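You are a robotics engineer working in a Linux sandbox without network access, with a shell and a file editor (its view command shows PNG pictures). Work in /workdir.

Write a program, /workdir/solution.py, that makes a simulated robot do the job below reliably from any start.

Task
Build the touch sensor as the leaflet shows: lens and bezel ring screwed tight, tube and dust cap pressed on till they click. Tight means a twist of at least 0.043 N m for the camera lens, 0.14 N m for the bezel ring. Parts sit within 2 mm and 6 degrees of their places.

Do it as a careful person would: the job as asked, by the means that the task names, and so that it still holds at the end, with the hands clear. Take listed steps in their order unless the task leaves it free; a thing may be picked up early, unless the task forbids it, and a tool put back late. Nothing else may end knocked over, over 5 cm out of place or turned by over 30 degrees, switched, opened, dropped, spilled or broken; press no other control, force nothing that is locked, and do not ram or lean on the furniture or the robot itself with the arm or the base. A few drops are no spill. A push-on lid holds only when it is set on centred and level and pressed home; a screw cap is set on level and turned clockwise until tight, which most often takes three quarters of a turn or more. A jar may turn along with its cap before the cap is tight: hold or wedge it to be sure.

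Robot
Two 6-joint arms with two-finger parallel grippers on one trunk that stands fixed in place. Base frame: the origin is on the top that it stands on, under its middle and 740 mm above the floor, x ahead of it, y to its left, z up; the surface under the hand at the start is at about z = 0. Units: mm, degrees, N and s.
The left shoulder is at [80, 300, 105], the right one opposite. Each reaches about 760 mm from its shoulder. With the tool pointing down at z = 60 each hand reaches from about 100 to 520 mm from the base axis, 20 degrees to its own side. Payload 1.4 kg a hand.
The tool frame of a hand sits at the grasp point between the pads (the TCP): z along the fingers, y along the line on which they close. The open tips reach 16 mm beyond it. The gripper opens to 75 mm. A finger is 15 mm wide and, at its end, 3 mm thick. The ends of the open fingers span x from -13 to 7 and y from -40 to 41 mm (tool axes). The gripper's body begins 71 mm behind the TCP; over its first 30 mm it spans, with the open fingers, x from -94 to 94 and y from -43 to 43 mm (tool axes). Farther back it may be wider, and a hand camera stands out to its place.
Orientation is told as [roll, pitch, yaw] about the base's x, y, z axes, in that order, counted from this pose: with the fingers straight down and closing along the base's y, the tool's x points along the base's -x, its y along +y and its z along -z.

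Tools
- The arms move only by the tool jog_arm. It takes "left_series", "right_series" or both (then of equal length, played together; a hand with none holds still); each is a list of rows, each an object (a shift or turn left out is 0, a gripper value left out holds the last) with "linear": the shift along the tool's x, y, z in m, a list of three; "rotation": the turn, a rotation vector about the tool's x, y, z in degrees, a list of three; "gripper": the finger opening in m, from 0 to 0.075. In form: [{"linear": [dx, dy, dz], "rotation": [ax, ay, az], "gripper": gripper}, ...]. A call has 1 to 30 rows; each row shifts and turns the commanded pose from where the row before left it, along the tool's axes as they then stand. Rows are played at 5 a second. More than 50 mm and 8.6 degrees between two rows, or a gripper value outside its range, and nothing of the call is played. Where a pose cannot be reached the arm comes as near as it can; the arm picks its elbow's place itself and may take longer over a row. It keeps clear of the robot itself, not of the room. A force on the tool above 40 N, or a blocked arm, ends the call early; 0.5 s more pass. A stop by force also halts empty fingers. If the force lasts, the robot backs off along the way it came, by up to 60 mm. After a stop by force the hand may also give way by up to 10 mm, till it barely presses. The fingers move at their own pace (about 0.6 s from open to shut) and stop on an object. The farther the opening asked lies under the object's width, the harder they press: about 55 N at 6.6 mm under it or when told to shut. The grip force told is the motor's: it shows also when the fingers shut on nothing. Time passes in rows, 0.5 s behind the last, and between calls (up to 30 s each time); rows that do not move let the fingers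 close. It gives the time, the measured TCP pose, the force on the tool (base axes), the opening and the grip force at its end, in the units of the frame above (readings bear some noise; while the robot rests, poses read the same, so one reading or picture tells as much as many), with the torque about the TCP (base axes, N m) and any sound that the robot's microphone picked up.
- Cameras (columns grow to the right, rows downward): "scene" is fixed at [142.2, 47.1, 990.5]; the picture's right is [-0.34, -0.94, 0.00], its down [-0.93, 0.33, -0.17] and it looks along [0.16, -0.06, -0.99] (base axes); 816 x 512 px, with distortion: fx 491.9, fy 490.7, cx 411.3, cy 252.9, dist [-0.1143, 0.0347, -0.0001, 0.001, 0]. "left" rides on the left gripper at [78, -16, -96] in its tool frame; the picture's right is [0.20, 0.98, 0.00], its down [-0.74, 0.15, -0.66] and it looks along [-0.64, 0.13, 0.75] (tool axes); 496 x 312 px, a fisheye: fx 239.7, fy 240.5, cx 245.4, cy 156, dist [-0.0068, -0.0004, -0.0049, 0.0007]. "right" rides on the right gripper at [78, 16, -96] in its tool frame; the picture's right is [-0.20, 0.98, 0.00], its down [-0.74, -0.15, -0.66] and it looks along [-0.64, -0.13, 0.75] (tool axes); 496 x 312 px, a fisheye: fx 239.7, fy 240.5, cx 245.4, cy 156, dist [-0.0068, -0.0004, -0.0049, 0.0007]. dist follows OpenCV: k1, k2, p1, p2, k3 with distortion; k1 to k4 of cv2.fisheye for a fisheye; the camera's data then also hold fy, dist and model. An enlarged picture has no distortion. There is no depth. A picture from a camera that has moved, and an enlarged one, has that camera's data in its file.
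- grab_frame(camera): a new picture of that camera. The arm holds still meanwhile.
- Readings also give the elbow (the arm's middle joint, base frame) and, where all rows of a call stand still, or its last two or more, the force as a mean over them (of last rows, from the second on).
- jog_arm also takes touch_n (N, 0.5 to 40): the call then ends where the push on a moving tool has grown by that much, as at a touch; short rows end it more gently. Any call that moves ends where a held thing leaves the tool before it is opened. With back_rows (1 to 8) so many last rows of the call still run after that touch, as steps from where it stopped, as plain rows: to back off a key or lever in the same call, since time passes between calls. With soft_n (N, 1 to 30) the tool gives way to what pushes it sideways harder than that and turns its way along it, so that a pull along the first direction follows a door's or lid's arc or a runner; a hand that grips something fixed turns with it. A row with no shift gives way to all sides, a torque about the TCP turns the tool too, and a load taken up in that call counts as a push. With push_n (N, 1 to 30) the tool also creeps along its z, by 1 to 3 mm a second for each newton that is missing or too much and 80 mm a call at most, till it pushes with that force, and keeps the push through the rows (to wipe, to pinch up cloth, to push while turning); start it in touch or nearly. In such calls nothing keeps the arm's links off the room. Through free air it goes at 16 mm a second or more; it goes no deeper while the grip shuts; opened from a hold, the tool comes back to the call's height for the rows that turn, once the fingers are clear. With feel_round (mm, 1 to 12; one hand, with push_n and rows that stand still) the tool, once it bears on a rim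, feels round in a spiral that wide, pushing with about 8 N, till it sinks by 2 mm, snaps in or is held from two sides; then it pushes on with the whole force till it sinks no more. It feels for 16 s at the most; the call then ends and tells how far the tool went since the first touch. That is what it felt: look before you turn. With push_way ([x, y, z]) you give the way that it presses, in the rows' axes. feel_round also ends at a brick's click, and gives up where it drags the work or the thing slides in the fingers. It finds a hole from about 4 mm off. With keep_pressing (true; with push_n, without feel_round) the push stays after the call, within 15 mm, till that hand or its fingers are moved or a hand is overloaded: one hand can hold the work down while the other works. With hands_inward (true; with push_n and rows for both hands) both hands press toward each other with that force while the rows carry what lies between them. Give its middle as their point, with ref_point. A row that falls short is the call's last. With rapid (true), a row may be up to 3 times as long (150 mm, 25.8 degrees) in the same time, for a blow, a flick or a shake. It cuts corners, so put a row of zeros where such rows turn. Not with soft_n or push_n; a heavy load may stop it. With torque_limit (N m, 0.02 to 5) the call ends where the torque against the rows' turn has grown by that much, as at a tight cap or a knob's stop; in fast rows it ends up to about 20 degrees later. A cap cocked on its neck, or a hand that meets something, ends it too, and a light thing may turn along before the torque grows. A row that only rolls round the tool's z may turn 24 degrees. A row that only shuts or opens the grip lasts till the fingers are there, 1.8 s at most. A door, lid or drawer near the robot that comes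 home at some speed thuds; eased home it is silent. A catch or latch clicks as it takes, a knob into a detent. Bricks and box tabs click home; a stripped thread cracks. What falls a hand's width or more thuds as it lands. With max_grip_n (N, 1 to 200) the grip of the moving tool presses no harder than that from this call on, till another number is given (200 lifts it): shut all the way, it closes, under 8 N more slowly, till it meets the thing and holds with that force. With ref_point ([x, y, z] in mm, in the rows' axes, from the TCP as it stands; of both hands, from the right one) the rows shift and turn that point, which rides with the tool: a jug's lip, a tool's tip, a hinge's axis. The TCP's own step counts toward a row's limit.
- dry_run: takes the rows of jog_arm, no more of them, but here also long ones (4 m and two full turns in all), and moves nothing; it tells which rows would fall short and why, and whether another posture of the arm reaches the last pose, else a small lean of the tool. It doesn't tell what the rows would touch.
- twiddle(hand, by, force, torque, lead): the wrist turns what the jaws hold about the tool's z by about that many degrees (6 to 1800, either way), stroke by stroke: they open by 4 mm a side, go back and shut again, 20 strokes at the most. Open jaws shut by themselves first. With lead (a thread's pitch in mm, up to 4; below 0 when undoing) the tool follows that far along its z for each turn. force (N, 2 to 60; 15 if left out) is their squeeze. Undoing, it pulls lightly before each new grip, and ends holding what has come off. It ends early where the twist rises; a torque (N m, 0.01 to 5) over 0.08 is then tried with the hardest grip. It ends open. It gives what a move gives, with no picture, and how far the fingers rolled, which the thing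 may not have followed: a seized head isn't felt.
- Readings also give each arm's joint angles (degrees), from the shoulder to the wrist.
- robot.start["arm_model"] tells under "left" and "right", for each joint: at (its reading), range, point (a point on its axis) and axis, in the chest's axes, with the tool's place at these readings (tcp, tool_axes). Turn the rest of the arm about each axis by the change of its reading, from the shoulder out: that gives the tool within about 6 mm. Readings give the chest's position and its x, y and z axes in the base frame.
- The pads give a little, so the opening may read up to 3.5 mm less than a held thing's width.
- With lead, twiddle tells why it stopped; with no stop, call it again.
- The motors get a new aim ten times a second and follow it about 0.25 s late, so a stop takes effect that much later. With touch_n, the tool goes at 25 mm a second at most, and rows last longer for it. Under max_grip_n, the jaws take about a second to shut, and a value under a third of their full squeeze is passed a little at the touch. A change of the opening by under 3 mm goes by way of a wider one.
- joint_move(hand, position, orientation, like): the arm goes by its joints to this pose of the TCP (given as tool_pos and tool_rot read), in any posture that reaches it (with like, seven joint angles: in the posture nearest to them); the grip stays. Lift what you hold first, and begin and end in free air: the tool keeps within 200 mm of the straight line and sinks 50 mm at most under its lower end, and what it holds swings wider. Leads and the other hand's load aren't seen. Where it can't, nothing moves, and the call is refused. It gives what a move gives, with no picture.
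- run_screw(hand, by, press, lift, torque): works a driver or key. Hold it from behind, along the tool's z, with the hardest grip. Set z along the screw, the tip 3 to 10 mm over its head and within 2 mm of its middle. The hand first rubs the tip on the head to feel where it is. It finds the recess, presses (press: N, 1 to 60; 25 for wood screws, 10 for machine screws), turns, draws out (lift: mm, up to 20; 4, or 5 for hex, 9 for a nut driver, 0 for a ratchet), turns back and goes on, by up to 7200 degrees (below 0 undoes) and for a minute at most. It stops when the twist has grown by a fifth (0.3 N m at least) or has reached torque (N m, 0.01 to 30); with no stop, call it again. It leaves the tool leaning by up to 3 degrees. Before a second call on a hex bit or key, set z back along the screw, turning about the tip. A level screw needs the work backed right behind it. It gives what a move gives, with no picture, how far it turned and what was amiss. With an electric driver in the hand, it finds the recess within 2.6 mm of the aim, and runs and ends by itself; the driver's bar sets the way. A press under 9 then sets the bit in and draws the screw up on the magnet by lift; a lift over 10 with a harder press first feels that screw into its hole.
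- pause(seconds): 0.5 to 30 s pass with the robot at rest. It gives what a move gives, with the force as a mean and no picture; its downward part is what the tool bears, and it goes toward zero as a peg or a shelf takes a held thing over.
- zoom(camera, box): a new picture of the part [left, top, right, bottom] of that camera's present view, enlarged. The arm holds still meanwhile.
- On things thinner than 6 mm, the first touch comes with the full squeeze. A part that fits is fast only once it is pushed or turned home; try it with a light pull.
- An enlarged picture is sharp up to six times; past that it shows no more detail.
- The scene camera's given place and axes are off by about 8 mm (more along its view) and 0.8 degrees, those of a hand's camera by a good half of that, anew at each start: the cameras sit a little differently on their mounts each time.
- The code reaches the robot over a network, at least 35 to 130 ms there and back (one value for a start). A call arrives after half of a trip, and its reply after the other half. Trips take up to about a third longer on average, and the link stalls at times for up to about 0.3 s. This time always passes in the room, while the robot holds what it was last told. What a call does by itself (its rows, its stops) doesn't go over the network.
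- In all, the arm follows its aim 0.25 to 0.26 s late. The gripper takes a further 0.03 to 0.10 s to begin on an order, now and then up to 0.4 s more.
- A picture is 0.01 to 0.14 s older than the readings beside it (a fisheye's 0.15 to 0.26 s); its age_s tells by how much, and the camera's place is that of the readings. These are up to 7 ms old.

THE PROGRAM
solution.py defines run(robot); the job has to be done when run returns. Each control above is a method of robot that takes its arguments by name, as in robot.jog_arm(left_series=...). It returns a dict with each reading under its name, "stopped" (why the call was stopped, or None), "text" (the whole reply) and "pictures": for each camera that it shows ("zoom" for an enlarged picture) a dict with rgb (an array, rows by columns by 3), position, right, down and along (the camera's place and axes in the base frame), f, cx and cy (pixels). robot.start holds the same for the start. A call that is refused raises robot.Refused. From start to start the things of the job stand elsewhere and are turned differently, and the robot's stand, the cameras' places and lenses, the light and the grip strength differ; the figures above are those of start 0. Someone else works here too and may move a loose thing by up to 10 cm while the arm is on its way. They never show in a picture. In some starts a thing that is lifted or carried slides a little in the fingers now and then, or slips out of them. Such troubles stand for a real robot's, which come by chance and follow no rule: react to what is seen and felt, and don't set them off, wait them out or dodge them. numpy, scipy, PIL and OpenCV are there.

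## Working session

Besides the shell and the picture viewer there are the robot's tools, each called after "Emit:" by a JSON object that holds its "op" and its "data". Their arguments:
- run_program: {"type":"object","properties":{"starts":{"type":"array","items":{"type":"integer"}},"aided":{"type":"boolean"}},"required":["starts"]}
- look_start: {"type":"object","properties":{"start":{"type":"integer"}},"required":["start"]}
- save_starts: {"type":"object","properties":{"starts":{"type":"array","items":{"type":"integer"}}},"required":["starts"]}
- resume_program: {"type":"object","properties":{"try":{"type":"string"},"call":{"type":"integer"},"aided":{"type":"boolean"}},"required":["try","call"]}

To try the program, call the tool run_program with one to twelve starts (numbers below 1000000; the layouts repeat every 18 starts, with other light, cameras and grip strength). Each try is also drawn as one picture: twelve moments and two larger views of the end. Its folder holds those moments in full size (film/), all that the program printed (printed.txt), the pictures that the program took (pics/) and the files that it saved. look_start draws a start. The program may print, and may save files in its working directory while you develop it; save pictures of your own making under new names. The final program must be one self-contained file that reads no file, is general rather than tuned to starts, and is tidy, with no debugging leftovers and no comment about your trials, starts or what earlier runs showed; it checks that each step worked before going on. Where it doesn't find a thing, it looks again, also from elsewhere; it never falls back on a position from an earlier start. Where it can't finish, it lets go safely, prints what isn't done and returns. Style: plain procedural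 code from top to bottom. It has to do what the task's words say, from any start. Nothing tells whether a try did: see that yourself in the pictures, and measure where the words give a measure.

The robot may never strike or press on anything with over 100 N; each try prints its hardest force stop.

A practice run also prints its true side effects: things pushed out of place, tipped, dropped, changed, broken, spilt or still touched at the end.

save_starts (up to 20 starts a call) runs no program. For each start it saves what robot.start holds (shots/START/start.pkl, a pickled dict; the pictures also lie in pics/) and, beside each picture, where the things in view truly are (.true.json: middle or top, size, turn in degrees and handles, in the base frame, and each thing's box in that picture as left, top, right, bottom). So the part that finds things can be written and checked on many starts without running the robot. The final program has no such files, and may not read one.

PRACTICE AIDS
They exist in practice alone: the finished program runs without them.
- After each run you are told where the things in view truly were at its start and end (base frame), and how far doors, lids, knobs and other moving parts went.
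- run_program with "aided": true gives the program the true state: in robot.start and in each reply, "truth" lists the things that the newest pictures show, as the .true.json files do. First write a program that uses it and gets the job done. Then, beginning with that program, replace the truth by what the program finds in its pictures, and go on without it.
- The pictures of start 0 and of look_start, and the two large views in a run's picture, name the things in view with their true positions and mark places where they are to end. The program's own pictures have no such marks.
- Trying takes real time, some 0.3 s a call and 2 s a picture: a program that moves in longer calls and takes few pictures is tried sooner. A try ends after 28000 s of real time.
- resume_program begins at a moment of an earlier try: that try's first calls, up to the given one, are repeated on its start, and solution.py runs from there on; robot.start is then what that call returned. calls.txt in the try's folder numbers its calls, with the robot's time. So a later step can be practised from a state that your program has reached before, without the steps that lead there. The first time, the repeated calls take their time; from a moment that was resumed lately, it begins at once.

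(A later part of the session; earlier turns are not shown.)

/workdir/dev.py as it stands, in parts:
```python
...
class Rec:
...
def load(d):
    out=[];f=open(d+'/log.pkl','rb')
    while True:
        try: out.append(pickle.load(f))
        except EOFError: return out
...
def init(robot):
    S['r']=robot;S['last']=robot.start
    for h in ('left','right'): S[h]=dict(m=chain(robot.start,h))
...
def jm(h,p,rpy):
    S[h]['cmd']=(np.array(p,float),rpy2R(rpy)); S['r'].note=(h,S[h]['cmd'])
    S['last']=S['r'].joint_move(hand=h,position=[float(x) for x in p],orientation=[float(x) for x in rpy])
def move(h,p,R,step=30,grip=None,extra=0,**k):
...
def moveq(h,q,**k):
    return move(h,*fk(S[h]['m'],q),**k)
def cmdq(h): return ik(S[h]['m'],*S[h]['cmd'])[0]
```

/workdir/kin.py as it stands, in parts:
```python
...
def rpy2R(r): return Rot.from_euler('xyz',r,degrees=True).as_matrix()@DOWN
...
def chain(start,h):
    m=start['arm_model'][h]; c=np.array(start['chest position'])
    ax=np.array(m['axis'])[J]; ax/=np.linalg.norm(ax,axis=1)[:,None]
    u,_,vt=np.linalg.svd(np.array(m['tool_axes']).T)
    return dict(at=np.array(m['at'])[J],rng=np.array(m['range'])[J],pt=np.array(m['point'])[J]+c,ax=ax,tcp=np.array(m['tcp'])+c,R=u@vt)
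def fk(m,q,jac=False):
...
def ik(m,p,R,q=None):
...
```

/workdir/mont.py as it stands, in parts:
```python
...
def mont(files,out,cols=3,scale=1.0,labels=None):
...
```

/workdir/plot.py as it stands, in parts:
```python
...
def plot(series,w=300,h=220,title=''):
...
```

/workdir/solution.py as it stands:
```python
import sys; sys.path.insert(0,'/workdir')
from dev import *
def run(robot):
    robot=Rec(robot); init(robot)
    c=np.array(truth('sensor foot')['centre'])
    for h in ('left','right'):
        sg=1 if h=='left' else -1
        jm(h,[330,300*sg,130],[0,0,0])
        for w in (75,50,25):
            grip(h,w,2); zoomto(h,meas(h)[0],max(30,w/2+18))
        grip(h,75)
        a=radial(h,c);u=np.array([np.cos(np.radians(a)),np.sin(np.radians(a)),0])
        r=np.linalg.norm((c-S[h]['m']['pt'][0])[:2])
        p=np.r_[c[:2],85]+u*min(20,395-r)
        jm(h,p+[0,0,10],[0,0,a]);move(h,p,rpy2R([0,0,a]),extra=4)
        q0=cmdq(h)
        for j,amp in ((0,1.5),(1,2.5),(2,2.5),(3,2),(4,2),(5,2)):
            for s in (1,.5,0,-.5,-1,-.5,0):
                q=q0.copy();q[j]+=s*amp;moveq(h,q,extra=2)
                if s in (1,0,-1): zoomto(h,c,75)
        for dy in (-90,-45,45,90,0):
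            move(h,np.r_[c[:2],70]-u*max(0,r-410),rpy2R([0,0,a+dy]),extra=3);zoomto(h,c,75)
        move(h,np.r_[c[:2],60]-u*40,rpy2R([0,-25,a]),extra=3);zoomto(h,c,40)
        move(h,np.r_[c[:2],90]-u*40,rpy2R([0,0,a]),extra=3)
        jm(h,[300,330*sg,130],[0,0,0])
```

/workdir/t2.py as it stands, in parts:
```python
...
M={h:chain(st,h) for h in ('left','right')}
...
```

View /workdir/start0/pics/000_scene.png

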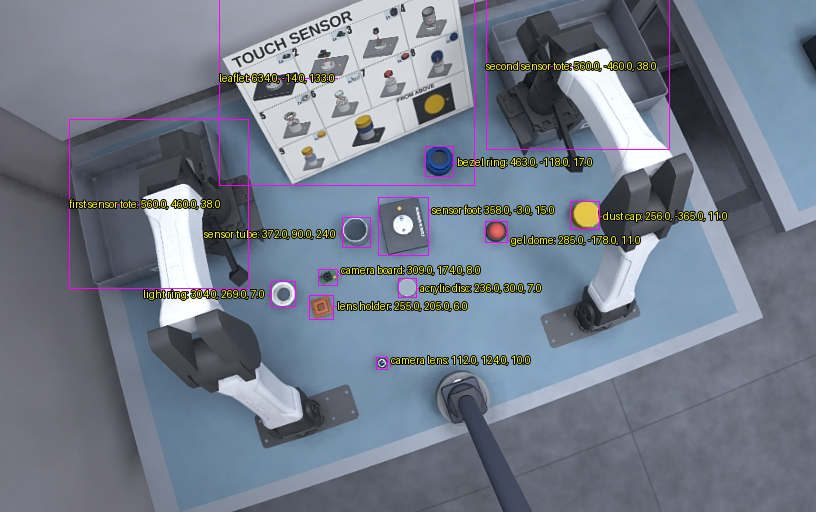

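```bash
cd /workdir && cat mont.py lay.py plot.py t11.py && python3 lay.py; python3 -c "
import pickle,numpy as np
from mont import mont
Z=pickle.load(open('z4.pkl','rb'))
print(type(Z),len(Z),type(Z[0]), Z[0].keys() if isinstance(Z[0],dict) else [type(x) for x in Z[0]])
"; ls runs runs/*/ | head -80; nproc; free -g
```

```text
import sys
from PIL import Image, ImageDraw
def mont(files,out,cols=3,scale=1.0,labels=None):
    ims=[Image.open(f).convert('RGB') if isinstance(f,str) else Image.fromarray(f) for f in files]
    ims=[i.resize((int(i.width*scale),int(i.height*scale)),Image.LANCZOS) if scale!=1 else i for i in ims]
    w=max(i.width for i in ims);h=max(i.height for i in ims)
    rows=(len(ims)+cols-1)//cols
    W=Image.new('RGB',(w*min(cols,len(ims)),h*rows))
    d=ImageDraw.Draw(W)
    for k,i in enumerate(ims):
        W.paste(i,((k%cols)*w,(k//cols)*h))
        lab=labels[k] if labels else (files[k].split('/')[-1][:-4] if isinstance(files[k],str) else str(k))
        d.text(((k%cols)*w+3,(k//cols)*h+3),lab,fill=(255,255,0))
    W.save(out)
if __name__=='__main__':
    mont(sys.argv[3:],'/workdir/pics/m.png',int(sys.argv[1]),float(sys.argv[2]))
import json,pickle,numpy as np
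from PIL import Image
for s in range(18):
    t=json.load(open(f'shots/{s}/pics/000_scene.true.json'))['things']
    print(s, ' | '.join(f"{x['name'].split()[-1] if 'tote' not in x['name'] else 'tote'} {int(x['centre'][0])},{int(x['centre'][1])},{int(x['centre'][2])} y{int(x['yaw'])}"+(f" T{x['tilt']}" if x['tilt'] else '') for x in t if 'tote' not in x['name']))
for s in range(18):
    t=json.load(open(f'shots/{s}/pics/000_scene.true.json'))['things']
    st=pickle.load(open(f'shots/{s}/start.pkl','rb'))
    print(s,[x['size'] for x in t][:10]==[x['size'] for x in json.load(open(f'shots/0/pics/000_scene.true.json'))['things']][:10], st['pictures']['scene']['position'], st['left_tool_pos'], st['right_tool_pos'],[x['centre'] for x in t if 'tote' in x['name']])
W=Image.new('RGB',(3*620,3*400))
for k in range(2):
    for i in range(9):
        W.paste(Image.open(f'shots/{9*k+i}/pics/000_scene.png').crop((100,50,720,450)),((i%3)*620,(i//3)*400))
    W.save(f'pics/lay{k}.png')
import numpy as np, cv2
from mont import mont
def plot(series,w=300,h=220,title=''):
    im=np.full((h,w,3),255,np.uint8);lo=min(np.min(s) for s in series);hi=max(np.max(s) for s in series)+1e-9
    st=10**np.floor(np.log10(hi-lo));st=st/2 if (hi-lo)/st<3 else st
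    Y=lambda y:int(h-10-(y-lo)/(hi-lo)*(h-30))
    for g in np.arange(np.ceil(lo/st)*st,hi,st):
        cv2.line(im,(30,Y(g)),(w,Y(g)),(220,220,220));cv2.putText(im,f'{g:.3g}',(0,Y(g)+3),0,.33,(0,0,0))
    for s,c in zip(series,((0,0,255),(255,0,0),(0,160,0),(200,0,200))):
        p=[(int(35+i*(w-40)/max(1,len(s)-1)),Y(y)) for i,y in enumerate(s)]
        cv2.polylines(im,[np.array(p)],False,c,1,cv2.LINE_AA)
        for q in p: cv2.circle(im,q,2,c,-1)
    cv2.putText(im,title,(60,12),0,.4,(0,0,0));return im
from t7 import *
from scipy.optimize import least_squares
D,out=pickle.load(open('foot2.pkl','rb'))
MP={'left':np.array([79.06,-15.83,-97.33]),'right':np.array([78.27,16.6,-95.58])}
MC={'left':np.array([[0.2028, 0.9792, 0.0009], [-0.7385, 0.1535, -0.6566], [-0.6431, 0.1325, 0.7543]]).T,'right':np.array([[-0.203, 0.9792, 0.0008], [-0.7385, -0.1525, -0.6568], [-0.643, -0.1339, 0.7541]]).T}
OFF={(6,'left'):[2.47,-.2,-4.16],(6,'right'):[-3.4,-2.89,3.78],(9,'left'):[.8,-2.46,3.13],(9,'right'):[6.22,1.25,-6.21],(16,'left'):[1.16,5.79,-1.25],(16,'right'):[4.79,-1.91,-2.94]}
for (s,h),off in OFF.items():
    L=load(f'runs/006_start{s}');st=L[0][2];p=np.array(st[h+'_tool_pos']);R=rpy2R(st[h+'_tool_rot']);pic=st['pictures'][h]
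    mp=R.T@(pic['position']-p);mc=R.T@cam_axes(pic)
    obs=[]
    for cnt in range(27,32):
        o=out[s,h,cnt];v=o['v'];C=cam_axes(v);R=C@mc.T;p=v['position']-R@mp
        q=ik(o['m'],p,R)[0];obs.append((q,C.T@(o['c']-v['position']),C.T@o['R'],o))
    def res(x,full=False):
        r=[]
        for q,c,Rr,o in obs:
            p,R=fk(o['m'],q+x[:6]);C=R@rotm(np.radians(x[9:12]))@mc
            r+=list(p+R@(MP[h]-off+x[6:9])+C@c-o['c0'])+list(np.degrees(rotv(C@Rr@o['R0'].T))*2)
        return np.array(r).reshape(-1,6) if full else np.r_[r,x[:6]*.1,x[6:9]*.5,x[9:12]*1.5]
    x=least_squares(res,np.zeros(12)).x;print(s,h,mp,x);print(res(x,True)/[1,1,1,2,2,2])
0 foot 358,-3,15 y-7 | board 309,174,8 y-80 | ring 304,269,7 y170 | disc 236,30,7 y119 | dome 285,-178,11 y111 | lens 112,124,10 y-34 | tube 372,90,24 y102 | ring 463,-118,17 y176 | cap 256,-365,11 y76 | holder 255,205,6 y-90 | leaflet 634,-14,133 y-85
1 foot 164,-70,15 y-134 | board 303,352,8 y-121 | ring 309,225,7 y-128 | disc 306,-8,7 y-71 | dome 250,-306,11 y85 | lens 305,415,10 y-16 | tube 278,120,24 y-171 | ring 393,95,17 y-177 | cap 313,-110,11 y97 | holder 205,255,6 y-90 | leaflet 571,17,133 y-85
2 foot 279,-73,15 y133 | board 355,224,8 y32 | ring 80,119,7 y-59 | disc 332,125,7 y-43 | dome 242,-243,11 y-15 | lens 271,155,10 y154 | tube 152,-138,24 y105 | ring 197,68,17 y-1 | cap 231,-431,11 y1 | holder 205,155,6 y-90 | leaflet 522,-32,133 y-91
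3 foot 297,-57,15 y21 | board 425,-80,8 y150 | ring 135,193,7 y51 | disc 392,-200,7 y100 | dome 416,5,11 y56 | lens 309,305,10 y172 | tube 169,10,24 y52 | ring 368,111,17 y-21 | cap 148,-188,11 y41 | holder 255,205,6 y-90 | leaflet 588,17,133 y-87
4 foot 137,86,15 y-1 | board 370,286,8 y-138 | ring 216,207,7 y-104 | disc 136,-52,7 y-54 | dome 252,-281,11 y-136 | lens 221,124,10 y94 | tube 322,194,24 y30 | ring 281,-37,17 y-134 | cap 338,-188,11 y141 | holder 255,305,6 y-90 | leaflet 612,88,133 y-86
5 foot 423,-143,15 y-8 | board 201,247,8 y125 | ring 419,41,7 y89 | disc 314,-307,7 y48 | dome 129,-6,11 y-73 | lens 287,23,10 y87 | tube 221,120,24 y71 | ring 94,-110,17 y99 | cap 297,-172,11 y-8 | holder 255,205,6 y-90 | leaflet 654,-36,133 y-92
6 foot 228,28,15 y104 | board 268,204,8 y98 | ring 159,183,7 y59 | disc 327,133,7 y-17 | dome 433,-25,11 y-92 | lens 377,291,10 y-94 | tube 340,48,24 y-104 | ring 299,-164,17 y-103 | cap 287,-261,11 y-16 | holder 255,305,6 y-90 | leaflet 601,39,133 y-95
7 foot 228,92,15 y178 | board 208,-312,8 y-152 | ring 235,-179,7 y-20 | disc 328,16,7 y-91 | dome 65,164,11 y-4 | lens 94,95,10 y-33 | tube 8,-99,24 y69 | ring -39,198,17 y-19 | cap 284,196,11 y-131 | holder 145,-105,6 y90
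8 foot 159,16,15 y-4 | board 213,-154,8 y-108 | ring 354,266,7 y75 | disc 269,-91,7 y32 | dome 287,-346,11 y-78 | lens 294,34,10 y-107 | tube 145,239,24 y-74 | ring 373,11,17 y100 | cap 332,-254,11 y-173 | holder 255,205,6 y-90 | leaflet 593,-12,133 y-99
9 foot 297,49,15 y74 | board 138,195,8 y-19 | ring 342,179,7 y-158 | disc 189,-228,7 y-132 | dome 194,-146,11 y141 | lens 198,115,10 y10 | tube 409,-7,24 y-62 | ring 338,-196,17 y157 | cap 328,-100,11 y-163 | holder 255,205,6 y-90 | leaflet 619,-30,133 y-92
10 foot 209,67,15 y-171 | board 436,-53,8 y-37 | ring 346,412,7 y71 | disc 290,245,7 y112 | dome 149,-66,11 y-82 | lens 315,156,10 y40 | tube 382,66,24 y-150 | ring 198,-172,17 y-163 | cap 282,-51,11 y-55 | holder 255,305,6 y-90 | leaflet 587,42,133 y-95
11 foot 428,105,15 y125 | board 152,147,8 y162 | ring 392,316,7 y146 | disc 176,69,7 y21 | dome 196,-85,11 y89 | lens 252,486,10 y60 | tube 260,155,24 y92 | ring 431,-136,17 y-69 | cap 220,-204,11 y66 | holder 255,305,6 y-90 | leaflet 611,52,133 y-89
12 foot 124,81,15 y42 | board 419,-112,8 y166 | ring 380,112,7 y-52 | disc 342,-208,7 y57 | dome 252,-220,11 y-44 | lens 309,179,10 y31 | tube 252,70,24 y-166 | ring 150,-57,17 y121 | cap 267,-30,11 y166 | holder 255,205,6 y-90 | leaflet 589,-73,133 y-83
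13 foot 379,-6,15 y-36 | board 330,162,8 y-107 | ring 117,128,7 y119 | disc 254,-279,7 y69 | dome 255,-32,11 y12 | lens 172,-192,10 y108 | tube 400,155,24 y85 | ring 379,-175,17 y-48 | cap 368,-285,11 y-48 | holder 255,105,6 y-90 | leaflet 594,-27,133 y-95
14 foot 420,18,15 y-176 | board 319,11,8 y-111 | ring 272,356,7 y22 | disc 132,-97,7 y148 | dome 297,-147,11 y-124 | lens 261,25,10 y115 | tube 171,52,24 y-113 | ring 204,-304,17 y104 | cap 319,-66,11 y-86 | holder 255,205,6 y-90 | leaflet 633,7,133 y-95
15 foot 306,-64,15 y-100 | board 164,-125,8 y-96 | ring 443,-13,7 y-179 | disc 356,77,7 y51 | dome 309,-194,11 y100 | lens 228,251,10 y106 | tube 126,25,24 y72 | ring 409,-194,17 y-43 | cap 203,-248,11 y72 | holder 255,105,6 y-90 | leaflet 651,-93,133 y-93
16 foot 268,55,15 y12 | board 131,354,8 y26 | ring 382,351,7 y50 | disc 158,112,7 y-51 | dome 156,-36,11 y86 | lens 188,329,10 y-112 | tube 293,215,24 y67 | ring 230,-74,17 y176 | cap 187,-194,11 y137 | holder 255,305,6 y-90 | leaflet 563,128,133 y-94
17 foot 236,-153,15 y-80 | ring 170,224,7 y-169 | disc 282,-307,7 y-57 | dome 158,-425,11 y-168 | lens 160,-2,10 y-153 | tube 23,-154,24 y-162 | ring 289,-457,17 y50 | cap 361,-73,11 y42 | leaflet 592,-233,133 y-89 | holder 205,55,6 y-90
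0 True [142.2  47.1 990.5] [398.2, 294.1, 120.1] [398.3, -295.1, 125.1] [[560.0, 460.0, 38.0], [560.0, -460.0, 38.0]]
1 False [ -28.4 -134.9 1006.9] [397.3, 294.2, 122.1] [395.5, -294.4, 126.5] [[510.0, -410.0, 38.0], [510.0, 510.0, 38.0]]
2 False [-158.   371.3  915.2] [398.2, 293.5, 116.9] [397.1, -294.4, 125.0] [[510.0, 410.0, 38.0], [510.0, -510.0, 38.0]]
3 True [ 115.  -115.5  981.1] [397.6, 293.9, 117.9] [397.6, -293.7, 125.2] [[560.0, 460.0, 38.0], [560.0, -460.0, 38.0]]
4 True [-124.1  -46.6  954.6] [397.5, 293.8, 117.3] [398.0, -293.6, 125.4] [[560.0, -360.0, 38.0], [560.0, 560.0, 38.0]]
5 True [ 134.6  -28.5 1010.6] [397.4, 293.9, 117.7] [397.7, -294.0, 125.2] [[560.0, 460.0, 38.0], [560.0, -460.0, 38.0]]
6 True [-40.  -50.3 966.6] [397.4, 294.0, 116.8] [398.6, -294.6, 124.3] [[560.0, -360.0, 38.0], [560.0, 560.0, 38.0]]
7 True [ 390.7 -106.5 1046.3] [396.9, 293.8, 117.9] [397.5, -294.5, 125.6] []
8 True [-106.5   90.9 1000.3] [397.6, 294.0, 117.2] [397.4, -293.6, 125.5] [[560.0, 460.0, 38.0], [560.0, -460.0, 38.0]]
9 True [  54.3 -113.5  953.1] [397.2, 293.7, 111.9] [397.8, -293.5, 124.3] [[560.0, 460.0, 38.0], [560.0, -460.0, 38.0]]
10 True [  89.3   84.3 1037.7] [397.7, 293.1, 116.9] [397.6, -294.2, 124.8] [[560.0, -360.0, 38.0], [560.0, 560.0, 38.0]]
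11 True [ -68.7   62.4 1369.9] [396.5, 294.5, 122.6] [397.9, -294.7, 124.5] [[560.0, -360.0, 38.0], [560.0, 560.0, 38.0]]
12 True [  41.    17.9 1026.1] [397.2, 293.9, 117.2] [398.1, -293.7, 124.6] [[560.0, 460.0, 38.0], [560.0, -460.0, 38.0]]
13 False [  2.6 236.6 976.6] [398.5, 294.7, 116.6] [398.1, -294.3, 124.3] [[560.0, 360.0, 38.0], [560.0, -560.0, 38.0]]
14 True [  21.8 -129.9 1001. ] [396.8, 294.7, 118.1] [397.9, -294.4, 125.0] [[560.0, 460.0, 38.0], [560.0, -460.0, 38.0]]
15 False [-116.8   13.6 1349.4] [397.1, 294.8, 121.2] [396.8, -294.2, 126.5] [[560.0, 360.0, 38.0], [560.0, -560.0, 38.0]]
16 True [-157.5 -498.8  735.8] [397.5, 293.6, 116.6] [397.6, -294.0, 124.7] [[560.0, -360.0, 38.0], [560.0, 560.0, 38.0]]
17 False [-140.1 -487.6 1360.1] [397.8, 294.0, 118.5] [398.1, -295.1, 125.1] [[510.0, 310.0, 38.0], [510.0, -610.0, 38.0]]
<class 'list'> 20 <class 'dict'> dict_keys(['position', 'right', 'down', 'along', 'f', 'cx', 'cy', 'age_s', 'rgb'])
runs:
002_start0
003_start0
004_start0
005_start0
005_start18
006_start0
006_start16
006_start6
006_start9

runs/002_start0/:
calls.txt
film
film.png
pics
printed.txt
solution.py

runs/003_start0/:
calls.txt
film
film.png
pics
printed.txt
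solution.py

runs/004_start0/:
calls.txt
film
film.png
log.pkl
pics
printed.txt
solution.py

runs/005_start0/:
calls.txt
film
film.png
log.pkl
pics
printed.txt
solution.py

runs/005_start18/:
calls.txt
film
film.png
log.pkl
pics
printed.txt
solution.py

runs/006_start0/:
calls.txt
film
film.png
log.pkl
pics
printed.txt
solution.py

runs/006_start16/:
calls.txt
film
film.png
log.pkl
pics
printed.txt
solution.py

runs/006_start6/:
calls.txt
film
film.png
log.pkl
pics
printed.txt
solution.py
2
               total        used        free      shared  buff/cache   available
Mem:               3           0           3           0           0           3
Swap:              0           0           0
```

View /workdir/start0/pics/000_left.png

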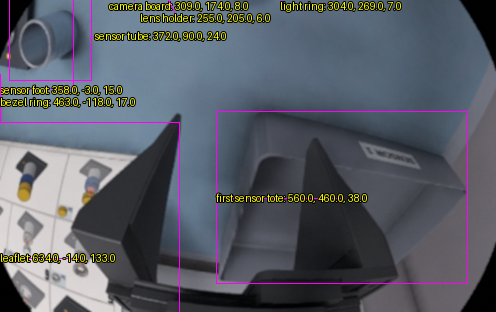

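```bash
cd /workdir && python3 -c "
import pickle,numpy as np
from mont import mont
Z=pickle.load(open('z4.pkl','rb'))
g=lambda a:(255*(a/255.)**.7).astype(np.uint8)
mont([g(Z[i]['rgb']) for i in (0,2,4,6,8,10,12,14,16)],'pics/m.png',3,0.9)
D,out=pickle.load(open('foot2.pkl','rb'));print({k:round(float(v),2) for k,v in D.items()})
pickle.dump(D,open('footD.pkl','wb'))
"; rm foot2.pkl; df -h . | tail -1; du -sh runs; ls runs/002_start0/pics | head -30; cat runs/002_start0/solution.py
```

```text
{'h': 10.24, 'b': 16.7, 'hx': 52.0, 'hy': 41.89, 'rb': 21.28, 'bz': 15.32, 'rt': 20.21, 'rd': 3.68, 'dx': 36.56, 'rs': 4.06, 'px': 13.11, 'sz': 21.09, 't1': 1.62, 'z1': 28.94, 't2': 0.93, 'z2': 29.28, 'r1': 2.63, 'r2': 1.89}
/dev/vda        252G  1.8G   80G   3% /
379M	runs
000_left.json
000_left.png
000_right.json
000_right.png
000_scene.json
000_scene.png
001_zoom.json
001_zoom.png
002_zoom.json
002_zoom.png
003_zoom.json
003_zoom.png
004_zoom.json
004_zoom.png
005_zoom.json
005_zoom.png
006_zoom.json
006_zoom.png
007_zoom.json
007_zoom.png
008_zoom.json
008_zoom.png
009_zoom.json
009_zoom.png
010_zoom.json
010_zoom.png
import numpy as np
def run(robot):
    print({k:v for k,v in robot.start.items() if k!='pictures'})
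    print([m for m in dir(robot) if not m.startswith('__')])
    for box in ([215,0,480,190],[225,20,345,110],[320,0,470,90],[260,90,380,190],[360,40,480,140],[330,185,440,265],[260,255,350,325],[410,135,470,185],[470,190,610,255],[360,270,430,380]):
        r=robot.zoom(camera='scene',box=box)
        print({k:v for k,v in r.items() if k!='pictures'})
        print({k:(v if k!='rgb' else v.shape) for k,v in r['pictures']['zoom'].items()})
```

View /workdir/pics/m.png

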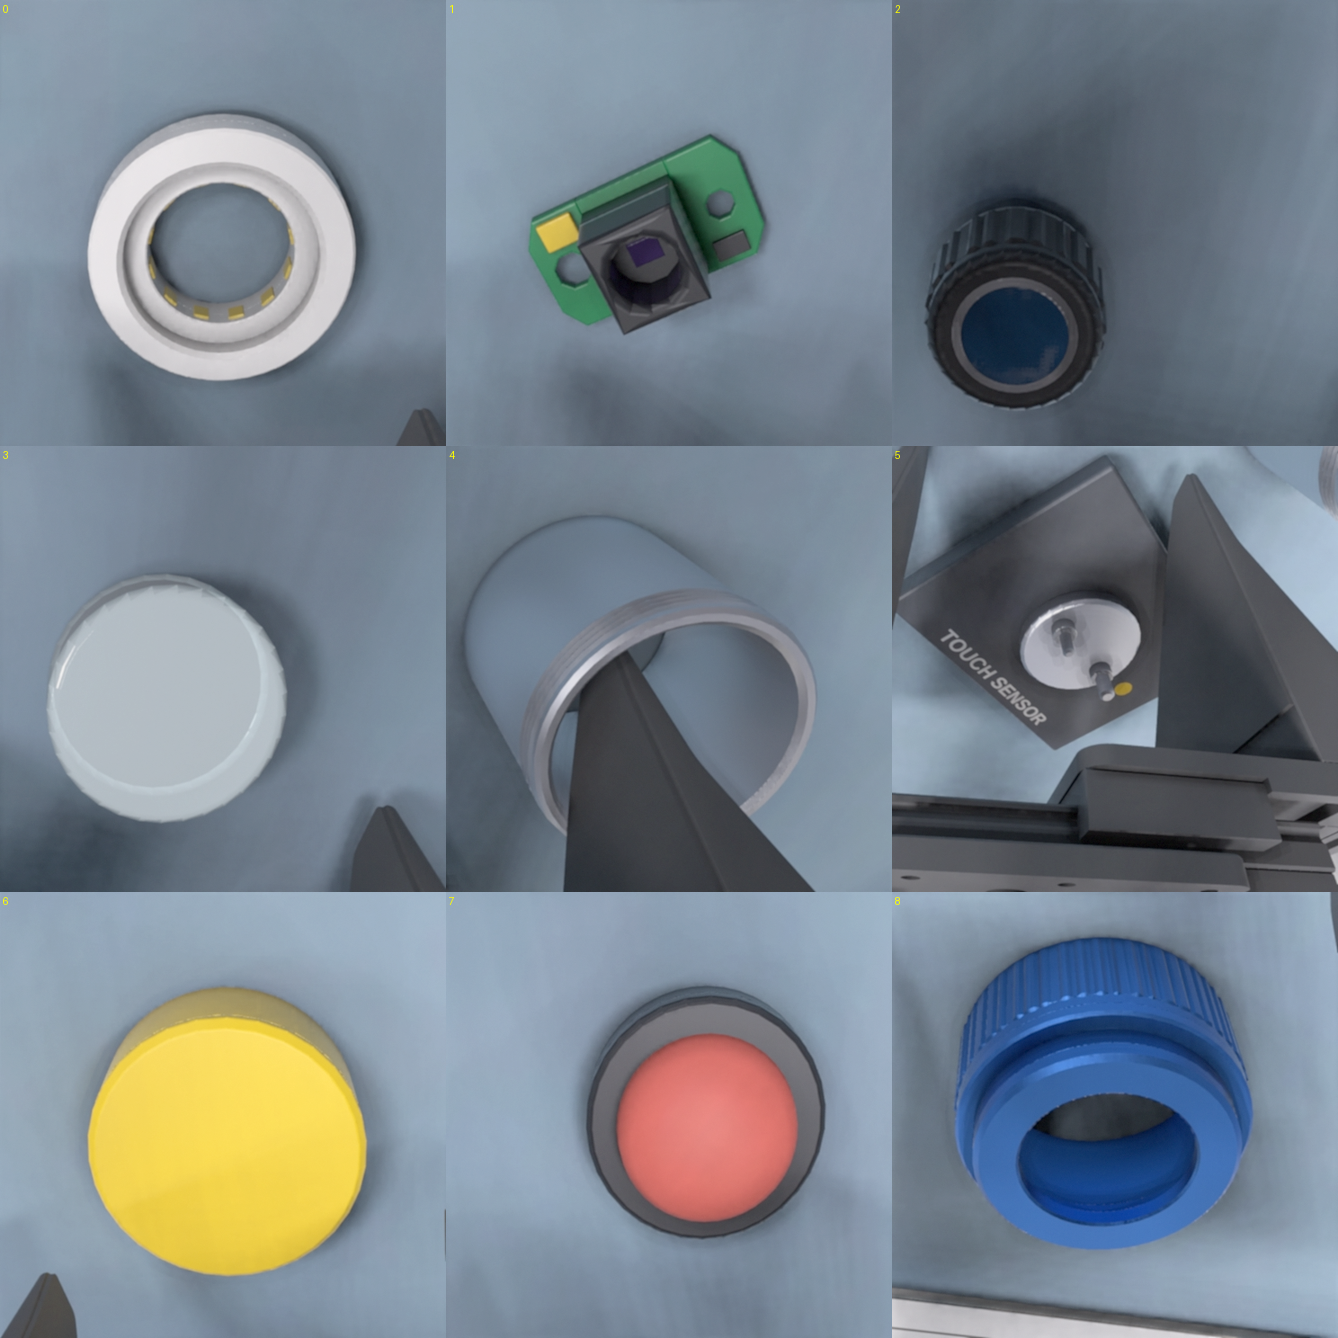

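```bash
cd /workdir && cat t2.py; cat runs/005_start0/solution.py; python3 - <<'E'
from dev import *
import json
np.set_printoptions(precision=2,suppress=True,linewidth=170)
S={}
for s in range(18):
    for t in json.load(open(f'shots/{s}/pics/000_scene.true.json'))['things']: S.setdefault(t['name'],set()).add(tuple(t['size']))
print(S)
L=load('runs/006_start6');st=L[0][2];M={h:chain(st,h) for h in('left','right')}
for n,k,r,note in L[1:110]:
    if n=='jog_arm':
        h,(p,R)=note;qc=ik(M[h],p,R)[0];q=ik(M[h],np.array(r[h+'_tool_pos']),rpy2R(r[h+'_tool_rot']))[0]
        print(r['t'],qc,qc-q)
E
```

```text
from dev import *
import sys
np.set_printoptions(precision=2,suppress=True,linewidth=170)
L=load(sys.argv[1]);st=L[0][2]
M={h:chain(st,h) for h in ('left','right')}
for n,k,r,note in L[1:]:
    if n in('jog_arm','joint_move'):
        h,(p,R)=note
        qc,_=ik(M[h],p,R);qm,_=ik(M[h],np.array(r[h+'_tool_pos']),rpy2R(r[h+'_tool_rot']))
        std=('t','chest position','chest axes','truth','pictures','text','stopped')
        print(n,h,qm-qc,np.array(r[h+'_tool_pos'])-p,[(a,b) for a,b in r.items() if a not in std and not a.startswith(('left_','right_')) and 'joints allow' not in a])
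import sys; sys.path.insert(0,'/workdir')
from dev import *
def run(robot):
    robot=Rec(robot); init(robot)
    jm('left',[300,200,125],[0,0,0]); jm('right',[300,-250,130],[0,0,0])
    for h in ('left','right'):
        for w in (75,45,20,0):
            grip(h,w,2); zoomto(h,meas(h)[0]+meas(h)[1]@[0,0,0],max(30,w/2+18))
    move('left',[270,90,125],rpy2R([0,0,0]));show('left')
    jm('right',[270,0,160],[0,-49,90]);show('right')
    for yaw,w in ((0,0),(-45,40),(-90,40),(-90,0)):
        move('left',[270,90,125],rpy2R([0,0,yaw]),grip=w,extra=3);show('left')
        zoomto('right',meas('left')[0]+[0,0,10],45)
    jm('right',[300,-300,130],[0,0,0])
    h='left'
    move(h,[290,90,90],rpy2R([0,0,-40]),extra=4);show(h,'ident')
    q0=cmdq(h)
    for j,amp in ((0,1),(1,3),(2,3),(3,1.5),(4,1.5),(5,1.5)):
        for a in (1,.33,-.33,-1,-.33,.33,0):
            q=q0.copy();q[j]+=a*amp;moveq(h,q,extra=2)
    move(h,[290,90,25],rpy2R([0,0,-40]),extra=4);show(h,'low')
    for z in (15,5,-5,-15,-25,-35,-45,-30,-15,0,15,30):
        move(h,[290,90,z],rpy2R([0,0,-40]),step=4,extra=3);show(h,f'press {z}')
    move(h,[290,90,-10],rpy2R([0,0,-40]),step=4,touch_n=5);show(h,'touch')
    S['last']=robot.pause(seconds=1);show(h)
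    S['last']=robot.jog_arm(left_series=[{'linear':[0,0,0]}]*8,push_n=15);show(h,'push15')
    S['last']=robot.pause(seconds=1);show(h)
    S['last']=robot.jog_arm(left_series=[{'linear':[0,0,0]}]*8,push_n=30,keep_pressing=True);show(h,'push30')
    S['last']=robot.pause(seconds=1);show(h)
    S['last']=robot.jog_arm(left_series=[{'linear':[0,0,-0.01]}]*5);show(h,'up50')
    jm('left',[300,200,125],[0,0,0])
{'sensor foot': {(104.0, 84.0, 30.0)}, 'camera board': {(36.0, 20.0, 16.0)}, 'light ring': {(49.0, 49.0, 14.0)}, 'acrylic disc': {(36.0, 36.0, 14.0)}, 'gel dome': {(43.0, 43.0, 22.0)}, 'camera lens': {(20.0, 20.0, 20.0)}, 'sensor tube': {(49.0, 49.0, 48.0)}, 'bezel ring': {(57.0, 57.0, 34.0)}, 'dust cap': {(56.0, 56.0, 21.0)}, 'lens holder': {(38.0, 38.0, 12.0)}, 'first sensor tote': {(300.0, 260.0, 75.0)}, 'second sensor tote': {(300.0, 260.0, 75.0)}, 'leaflet': {(420.0, 193.0, 265.0)}}
2.0 [ 0.    9.1  93.57 77.34 90.    0.  ] [-0.31 -0.47  0.64 -0.46  0.6  -0.61]
3.3 [ 0.    9.1  93.57 77.34 90.    0.  ] [-0.29 -0.45  0.54 -0.39  0.6  -0.39]
4.6 [ 0.    9.1  93.57 77.34 90.    0.  ] [-0.34 -0.52  0.61 -0.48  0.5  -0.44]
5.9 [ 0.    9.1  93.57 77.34 90.    0.  ] [-0.32 -0.5   0.56 -0.45  0.5  -0.42]
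9.0 [58.32 25.13 82.84 72.03 90.    0.  ] [-0.12  1.    0.38 -0.28  0.5  -0.14]
10.2 [59.82 25.13 82.84 72.03 90.    0.  ] [ 0.54  1.15  0.26 -0.2   0.5  -0.17]
11.5 [59.07 25.13 82.84 72.03 90.    0.  ] [ 0.01  1.    0.25 -0.25  0.5  -0.15]
12.7 [58.32 25.13 82.84 72.03 90.    0.  ] [-0.31  0.96  0.22 -0.18  0.5  -0.12]
14.0 [57.57 25.13 82.84 72.03 90.    0.  ] [-0.29  0.85  0.41 -0.36  0.5  -0.15]
15.2 [56.82 25.13 82.84 72.03 90.    0.  ] [-0.23  0.88  0.32 -0.3   0.5  -0.14]
16.5 [57.57 25.13 82.84 72.03 90.    0.  ] [ 0.22  0.84  0.31 -0.25  0.5  -0.14]
17.7 [58.32 25.13 82.84 72.03 90.    0.  ] [ 0.48  0.88  0.29 -0.27  0.5  -0.14]
19.0 [58.32 27.63 82.84 72.03 90.    0.  ] [ 0.26  0.8   0.21 -0.3   0.4  -0.15]
20.3 [58.32 26.38 82.84 72.03 90.    0.  ] [ 0.28 -0.41  0.23 -0.27  0.5  -0.13]
21.5 [58.32 25.13 82.84 72.03 90.    0.  ] [ 0.28 -1.38  0.18 -0.3   0.4  -0.14]
22.9 [58.32 23.88 82.84 72.03 90.    0.  ] [ 0.33 -1.42  0.25 -0.28  0.5  -0.09]
24.1 [58.32 22.63 82.84 72.03 90.    0.  ] [ 0.36 -1.18  0.21 -0.23  0.5  -0.15]
25.4 [58.32 23.88 82.84 72.03 90.    0.  ] [ 0.33  0.06  0.16 -0.16  0.5  -0.08]
26.6 [58.32 25.13 82.84 72.03 90.    0.  ] [ 0.28  0.62  0.27 -0.29  0.5  -0.13]
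27.9 [58.32 25.13 85.34 72.03 90.    0.  ] [ 0.22  0.66  1.01 -0.26  0.4  -0.1 ]
29.2 [58.32 25.13 84.09 72.03 90.    0.  ] [ 0.22  0.66 -0.22 -0.29  0.4  -0.1 ]
30.4 [58.32 25.13 82.84 72.03 90.    0.  ] [ 0.29  0.66 -0.72 -0.25  0.5  -0.13]
31.7 [58.32 25.13 81.59 72.03 90.    0.  ] [ 0.21  0.67 -0.64 -0.17  0.4  -0.2 ]
32.9 [58.32 25.13 80.34 72.03 90.    0.  ] [ 0.26  0.66 -0.55 -0.12  0.49 -0.16]
34.2 [58.32 25.13 81.59 72.03 90.    0.  ] [ 0.24  0.63  0.72 -0.2   0.5  -0.07]
35.4 [58.32 25.13 82.84 72.03 90.    0.  ] [ 0.17  0.67  0.8  -0.08  0.4  -0.15]
36.7 [58.32 25.13 82.84 74.03 90.    0.  ] [ 0.18  0.63  0.49  0.78  0.4  -0.13]
38.0 [58.32 25.13 82.84 73.03 90.    0.  ] [ 0.16  0.69  0.38 -0.06  0.4  -0.15]
39.2 [58.32 25.13 82.84 72.03 90.    0.  ] [ 0.16  0.64  0.4  -0.45  0.4  -0.15]
40.5 [58.32 25.13 82.84 71.03 90.    0.  ] [ 0.14  0.54  0.56 -0.7   0.4  -0.17]
41.7 [58.32 25.13 82.84 70.03 90.    0.  ] [ 0.18  0.6   0.42 -0.53  0.49 -0.13]
43.1 [58.32 25.13 82.84 71.03 90.    0.  ] [ 0.14  0.59  0.43  0.38  0.39 -0.18]
44.3 [58.32 25.13 82.84 72.03 90.    0.  ] [ 0.13  0.63  0.35  0.51  0.4  -0.08]
45.6 [58.32 25.13 82.84 72.03 92.    0.  ] [ 0.16  0.52  0.56  0.32  0.6  -0.15]
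46.9 [58.32 25.13 82.84 72.03 91.    0.  ] [ 0.11  0.62  0.33  0.34 -0.3  -0.2 ]
48.1 [58.32 25.13 82.84 72.03 90.    0.  ] [ 0.08  0.58  0.37  0.15 -0.8  -0.13]
49.4 [58.32 25.13 82.84 72.03 89.    0.  ] [ 0.13  0.62  0.35  0.23 -0.6  -0.18]
50.6 [58.32 25.13 82.84 72.03 88.    0.  ] [ 0.17  0.5   0.47  0.13 -0.5  -0.05]
51.9 [58.32 25.13 82.84 72.03 89.    0.  ] [ 0.18  0.5   0.45  0.15  0.4  -0.04]
53.1 [58.32 25.13 82.84 72.03 90.    0.  ] [ 0.1   0.58  0.35  0.18  0.6  -0.21]
54.4 [58.32 25.13 82.84 72.03 90.    2.  ] [0.08 0.52 0.41 0.18 0.47 0.66]
55.7 [58.32 25.13 82.84 72.03 90.    1.  ] [ 0.2   0.55  0.34  0.22  0.58 -0.21]
56.9 [58.32 25.13 82.84 72.03 90.    0.  ] [ 0.21  0.58  0.28  0.24  0.59 -0.31]
58.2 [58.32 25.13 82.84 72.03 90.   -1.  ] [ 0.18  0.61  0.21  0.27  0.51 -0.33]
59.4 [58.32 25.13 82.84 72.03 90.   -2.  ] [ 0.1   0.59  0.24  0.26  0.43 -0.61]
60.8 [58.32 25.13 82.84 72.03 90.   -1.  ] [0.16 0.53 0.29 0.17 0.52 0.44]
62.0 [58.32 25.13 82.84 72.03 90.    0.  ] [0.14 0.55 0.23 0.21 0.51 0.83]
65.7 [ 66.16  12.24 103.54  64.23  90.   -82.16] [ 0.43 -1.34  0.89 -0.59  0.46 -0.78]
68.2 [ 63.39  18.54  95.46  66.01  90.   -39.93] [-0.56  1.16 -1.12  0.64  0.44  0.52]
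71.9 [53.25 18.54 95.46 66.01 90.01 39.93] [-0.34 -1.44  0.93 -0.53  0.46  0.65]
74.4 [ 50.48  12.24 103.54  64.23  90.01  82.16] [-0.38 -1.11  0.6  -0.45  0.37  0.41]
78.1 [58.32 21.04 92.06 66.91 90.    0.  ] [ 0.23  0.95 -0.81  0.36  0.39 -0.68]
80.2 [ 58.32  -9.75 129.3   35.46  90.01   0.  ] [ 0.24 -1.08  1.09 -0.9   0.45 -0.34]
82.3 [58.32 11.71 99.57 68.72 90.    0.  ] [ 0.21  1.06 -0.83  0.37  0.3   0.19]
85.8 [ 0.    9.08 93.57 77.34 90.    0.01] [-0.26 -0.73  0.91 -0.77  0.5  -0.26]
87.1 [ 0.    9.08 93.57 77.34 90.    0.01] [-0.25 -0.7   0.83 -0.62  0.5  -0.35]
88.4 [ 0.    9.08 93.57 77.34 90.    0.01] [-0.23 -0.66  0.75 -0.59  0.5  -0.33]
89.7 [ 0.    9.08 93.57 77.34 90.    0.01] [-0.21 -0.68  0.72 -0.63  0.5  -0.31]
92.8 [62.89 37.43 63.85 78.72 90.    0.01] [-0.37  0.75  0.65 -0.5   0.29 -0.46]
94.0 [64.39 37.43 63.85 78.72 90.    0.01] [ 0.54  0.6   0.93 -0.73  0.39 -0.45]
95.3 [63.64 37.43 63.85 78.72 90.    0.01] [-0.02  0.58  0.88 -0.76  0.4  -0.36]
96.5 [62.89 37.43 63.85 78.72 90.    0.01] [-0.57  0.62  0.78 -0.6   0.09 -0.47]
97.8 [62.14 37.43 63.85 78.72 90.    0.01] [-0.28  0.69  0.67 -0.56  0.19 -0.42]
99.0 [61.39 37.43 63.85 78.72 90.    0.01] [-0.36  0.65  0.71 -0.66  0.2  -0.36]
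100.3 [62.14 37.43 63.85 78.72 90.    0.01] [ 0.17  0.66  0.61 -0.57  0.2  -0.37]
```

```bash
cd /workdir && cat > solution.py <<'E'
import sys; sys.path.insert(0,'/workdir')
from dev import *
def run(robot):
    robot=Rec(robot); init(robot)
    h='left'
    jm(h,[270,60,110],[0,0,-45]); move(h,[270,60,70],rpy2R([0,0,-45]),extra=3)
    q0=cmdq(h)
    for j,amp in ((0,.8),(2,1.3),(3,1.2),(4,1.2),(1,1.6)):
        for a in np.r_[np.linspace(0,1,9)[1:],np.linspace(1,-1,17)[1:],0]:
            q=q0.copy();q[j]+=a*amp;moveq(h,q)
    # slow descent
    for z in range(70,40,-2): move(h,[270,60,z],rpy2R([0,0,-45]))
    move(h,[270,60,100],rpy2R([0,0,-45]))
    print(robot.dry_run(left_series=[{'linear':[0,0,0.001]}]))
E
cat > t12.py <<'E'
from dev import *
from plot import *
import sys
np.set_printoptions(precision=2,suppress=True,linewidth=170)
ims=[]
for d in sys.argv[1:]:
    L=load(d);m=chain(L[0][2],'left');Q=[];C=[];Tq=[]
    for n,k,r,note in L[3:]:
        if n=='jog_arm':
            q=ik(m,np.array(r['left_tool_pos']),rpy2R(r['left_tool_rot']))[0]
            C.append(ik(m,*note[1])[0]);Q.append(q)
            Jm=fk(m,q,True)[2]*180/np.pi;Jm[:3]/=1000
            Tq.append(-np.degrees(Jm.T@np.r_[r['left_wrist_force'],r['left_torque']]/[80,80,80,10,10,10]))
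    Q=np.array(Q);C=np.array(C);Tq=np.array(Tq)
    for i,j in enumerate((0,2,3,4,1)):
        s=slice(25*i,25*i+25);ims.append(plot([C[s,j]-C[s,j].mean(),Q[s,j]-C[s,j].mean(),Tq[s,j]],title=f'J{j+1}'))
    print(np.corrcoef((C-Q).T,Tq.T)[:6,6:].diagonal(),(C-Q-Tq).mean(0),(C-Q-Tq).std(0))
    print(np.array([fk(m,q)[0] for q in Q[125:140]]).T)
mont(ims,'pics/m.png',5)
E
```

```text
(no output)
```

Emit:
{"op": "run_program", "data": {"starts": [0,3], "aided": true}}

```text
start 0: the program ran to its end; ended at 126 s after 144 calls; force stops 0; side effects: none; picture: runs/007_start0/film.png
truly, at the start (base frame, mm): sensor foot middle [358.0, -3.0, 15.0], turned -7.0 degrees; camera board middle [309.0, 174.0, 8.0], turned -80.0 degrees; light ring middle [304.0, 269.0, 7.0], turned 170.0 degrees; acrylic disc middle [236.0, 30.0, 7.0], turned 119.0 degrees; gel dome middle [285.0, -178.0, 11.0], turned 111.0 degrees; camera lens middle [112.0, 124.0, 10.0], turned -34.0 degrees; sensor tube middle [372.0, 90.0, 24.0], turned 102.0 degrees; bezel ring middle [463.0, -118.0, 17.0], turned 176.0 degrees; dust cap middle [256.0, -365.0, 11.0], turned 76.0 degrees; lens holder middle [255.0, 205.0, 6.0], turned -90.0 degrees; first sensor tote middle [560.0, 460.0, 38.0], turned -90.0 degrees; second sensor tote middle [560.0, -460.0, 38.0], turned -90.0 degrees; leaflet middle [634.0, -14.0, 133.0], turned -85.0 degrees
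truly, at the end (base frame, mm): sensor foot middle [358.0, -3.0, 15.0], turned -7.0 degrees; camera board middle [309.0, 174.0, 8.0], turned -80.0 degrees; light ring middle [304.0, 269.0, 7.0], turned 170.0 degrees; acrylic disc middle [236.0, 30.0, 7.0], turned 119.0 degrees; gel dome middle [285.0, -178.0, 11.0], turned 111.0 degrees; camera lens middle [112.0, 124.0, 10.0], turned -34.0 degrees; sensor tube middle [291.0, 109.0, 24.0], turned 101.0 degrees; bezel ring middle [463.0, -118.0, 17.0], turned 176.0 degrees; dust cap middle [256.0, -365.0, 11.0], turned 76.0 degrees; lens holder middle [255.0, 205.0, 6.0], turned -90.0 degrees; second sensor tote middle [560.0, -460.0, 38.0], turned -90.0 degrees; leaflet middle [634.0, -14.0, 133.0], turned -85.0 degrees
{'stopped': None, 'text': 'every row is in reach', 'every row is in reach': '', 'truth': [{'name': 'sensor foot', 'centre': [358.0, -3.0, 15.0], 'size': [104.0, 84.0, 30.0], 'yaw': -7.0, 'tilt': 0, 'foot_top_z': [0.0, 30.0]}, {'name': 'camera board', 'centre': [309.0, 174.0, 8.0], 'size': [36.0, 20.0, 16.0], 'yaw': -80.0, 'tilt': 0, 'foot_top_z': [0.0, 16.0]}, {'name': 'light ring', 'centre': [304.0, 269.0, 7.0], 'size': [49.0, 49.0, 14.0], 'yaw': 170.0, 'tilt': 0, 'foot_top_z': [0.0, 14.0]}, {'name': 'acrylic disc', 'centre': [236.0, 30.0, 7.0], 'size': [36.0, 36.0, 14.0], 'yaw': 119.0, 'tilt': 0, 'foot_top_z': [0.0, 14.0]}, {'name': 'gel dome', 'centre': [285.0, -178.0, 11.0], 'size': [43.0, 43.0, 22.0], 'yaw': 111.0, 'tilt': 0, 'foot_top_z': [0.0, 22.0]}, {'name': 'camera lens', 'centre': [112.0, 124.0, 10.0], 'size': [20.0, 20.0, 20.0], 'yaw': -34.0, 'tilt': 0, 'foot_top_z': [0.0, 20.0]}, {'name': 'sensor tube', 'centre': [291.0, 109.0, 24.0], 'size': [49.0, 49.0, 48.0], 'yaw': 101.0, 'tilt': 0, 'foot_top_z':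 [0.0, 48.0]}, {'name': 'bezel ring', 'centre': [463.0, -118.0, 17.0], 'size': [57.0, 57.0, 34.0], 'yaw': 176.0, 'tilt': 0, 'foot_top_z': [0.0, 34.0]}, {'name': 'dust cap', 'centre': [256.0, -365.0, 11.0], 'size': [56.0, 56.0, 21.0], 'yaw': 76.0, 'tilt': 0, 'foot_top_z': [0.0, 21.0]}, {'name': 'lens holder', 'centre': [255.0, 205.0, 6.0], 'size': [38.0, 38.0, 12.0], 'yaw': -90.0, 'tilt': 0, 'foot_top_z': [0.0, 12.0]}, {'name': 'second sensor tote', 'centre': [560.0, -460.0, 38.0], 'size': [300.0, 260.0, 75.0], 'yaw': -90.0, 'tilt': 0, 'foot_top_z': [0.0, 75.0]}, {'name': 'leaflet', 'centre': [634.0, -14.0, 133.0], 'size': [420.0, 193.0, 265.0], 'yaw': -85.0, 'tilt': 0, 'foot_top_z': [0.0, 265.0]}], 'pictures': {}}

start 3: the program ran to its end; ended at 123 s after 144 calls; force stops 0; side effects: none; picture: runs/007_start3/film.png
truly, at the start (base frame, mm): sensor foot middle [297.0, -57.0, 15.0], turned 21.0 degrees; camera board middle [425.0, -80.0, 8.0], turned 150.0 degrees; light ring middle [135.0, 193.0, 7.0], turned 51.0 degrees; acrylic disc middle [392.0, -200.0, 7.0], turned 100.0 degrees; gel dome middle [416.0, 5.0, 11.0], turned 56.0 degrees; camera lens middle [309.0, 305.0, 10.0], turned 172.0 degrees; sensor tube middle [169.0, 10.0, 24.0], turned 52.0 degrees; bezel ring middle [368.0, 111.0, 17.0], turned -21.0 degrees; dust cap middle [148.0, -188.0, 11.0], turned 41.0 degrees; lens holder middle [255.0, 205.0, 6.0], turned -90.0 degrees; first sensor tote middle [560.0, 460.0, 38.0], turned -90.0 degrees; second sensor tote middle [560.0, -460.0, 38.0], turned -90.0 degrees; leaflet middle [588.0, 17.0, 133.0], turned -87.0 degrees
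truly, at the end (base frame, mm): sensor foot middle [297.0, -57.0, 15.0], turned 21.0 degrees; camera board middle [425.0, -80.0, 8.0], turned 150.0 degrees; light ring middle [135.0, 193.0, 7.0], turned 51.0 degrees; acrylic disc middle [392.0, -200.0, 7.0], turned 100.0 degrees; gel dome middle [416.0, 5.0, 11.0], turned 56.0 degrees; camera lens middle [309.0, 305.0, 10.0], turned 172.0 degrees; sensor tube middle [169.0, 10.0, 24.0], turned 52.0 degrees; bezel ring middle [368.0, 111.0, 17.0], turned -21.0 degrees; dust cap middle [148.0, -188.0, 11.0], turned 41.0 degrees; lens holder middle [255.0, 205.0, 6.0], turned -90.0 degrees; second sensor tote middle [560.0, -460.0, 38.0], turned -90.0 degrees; leaflet middle [588.0, 17.0, 133.0], turned -87.0 degrees
{'stopped': None, 'text': 'every row is in reach', 'every row is in reach': '', 'truth': [{'name': 'sensor foot', 'centre': [297.0, -57.0, 15.0], 'size': [104.0, 84.0, 30.0], 'yaw': 21.0, 'tilt': 0, 'foot_top_z': [0.0, 30.0]}, {'name': 'camera board', 'centre': [425.0, -80.0, 8.0], 'size': [36.0, 20.0, 16.0], 'yaw': 150.0, 'tilt': 0, 'foot_top_z': [0.0, 16.0]}, {'name': 'light ring', 'centre': [135.0, 193.0, 7.0], 'size': [49.0, 49.0, 14.0], 'yaw': 51.0, 'tilt': 0, 'foot_top_z': [0.0, 14.0]}, {'name': 'acrylic disc', 'centre': [392.0, -200.0, 7.0], 'size': [36.0, 36.0, 14.0], 'yaw': 100.0, 'tilt': 0, 'foot_top_z': [0.0, 14.0]}, {'name': 'gel dome', 'centre': [416.0, 5.0, 11.0], 'size': [43.0, 43.0, 22.0], 'yaw': 56.0, 'tilt': 0, 'foot_top_z': [0.0, 22.0]}, {'name': 'camera lens', 'centre': [309.0, 305.0, 10.0], 'size': [20.0, 20.0, 20.0], 'yaw': 172.0, 'tilt': 0, 'foot_top_z': [0.0, 20.0]}, {'name': 'sensor tube', 'centre': [169.0, 10.0, 24.0], 'size': [49.0, 49.0, 48.0], 'yaw': 52.0, 'tilt': 0, 'foot_top_z':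 [0.0, 48.0]}, {'name': 'bezel ring', 'centre': [368.0, 111.0, 17.0], 'size': [57.0, 57.0, 34.0], 'yaw': -21.0, 'tilt': 0, 'foot_top_z': [0.0, 34.0]}, {'name': 'dust cap', 'centre': [148.0, -188.0, 11.0], 'size': [56.0, 56.0, 21.0], 'yaw': 41.0, 'tilt': 0, 'foot_top_z': [0.0, 21.0]}, {'name': 'lens holder', 'centre': [255.0, 205.0, 6.0], 'size': [38.0, 38.0, 12.0], 'yaw': -90.0, 'tilt': 0, 'foot_top_z': [0.0, 12.0]}, {'name': 'second sensor tote', 'centre': [560.0, -460.0, 38.0], 'size': [300.0, 260.0, 75.0], 'yaw': -90.0, 'tilt': 0, 'foot_top_z': [0.0, 75.0]}, {'name': 'leaflet', 'centre': [588.0, 17.0, 133.0], 'size': [420.0, 193.0, 265.0], 'yaw': -87.0, 'tilt': 0, 'foot_top_z': [0.0, 265.0]}], 'pictures': {}}
```

```bash
cd /workdir && python3 t12.py runs/007_start0 runs/007_start3
```

```text
[-0.07  0.65  0.79 -0.07  0.09 -0.06] [ 0.14 -0.39 -0.02 -0.99  0.33  0.33] [0.19 0.45 0.39 1.64 0.55 0.2 ]
[[270.9 271.1 271.4 271.9 271.9 271.1 271.3 271.4 271.4 271.6 271.6 271.7 271.7 271.7 271.7]
 [ 60.   59.8  59.5  59.8  58.9  59.5  59.8  60.1  59.9  60.   60.   60.1  60.   60.1  60.1]
 [ 70.8  70.8  70.6  70.4  70.   66.3  64.6  64.1  63.9  63.7  63.6  63.4  63.3  63.2  63. ]]
[0.08 0.25 0.59 0.08 0.2  0.04] [ 0.1  -0.29  0.11 -0.85  0.23  0.2 ] [0.17 0.52 0.32 1.28 0.55 0.19]
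[[271.2 271.3 270.3 270.1 269.9 270.4 270.6 270.5 270.4 271.  270.5 271.4 271.5 271.6 271.3]
 [ 58.7  58.5  59.8  60.4  59.8  59.8  59.7  59.9  59.7  59.4  59.5  58.7  58.7  58.7  58.4]
 [ 71.7  71.6  70.3  68.6  66.9  65.3  64.1  62.3  61.2  60.   58.1  57.4  55.1  53.   50.8]]
```

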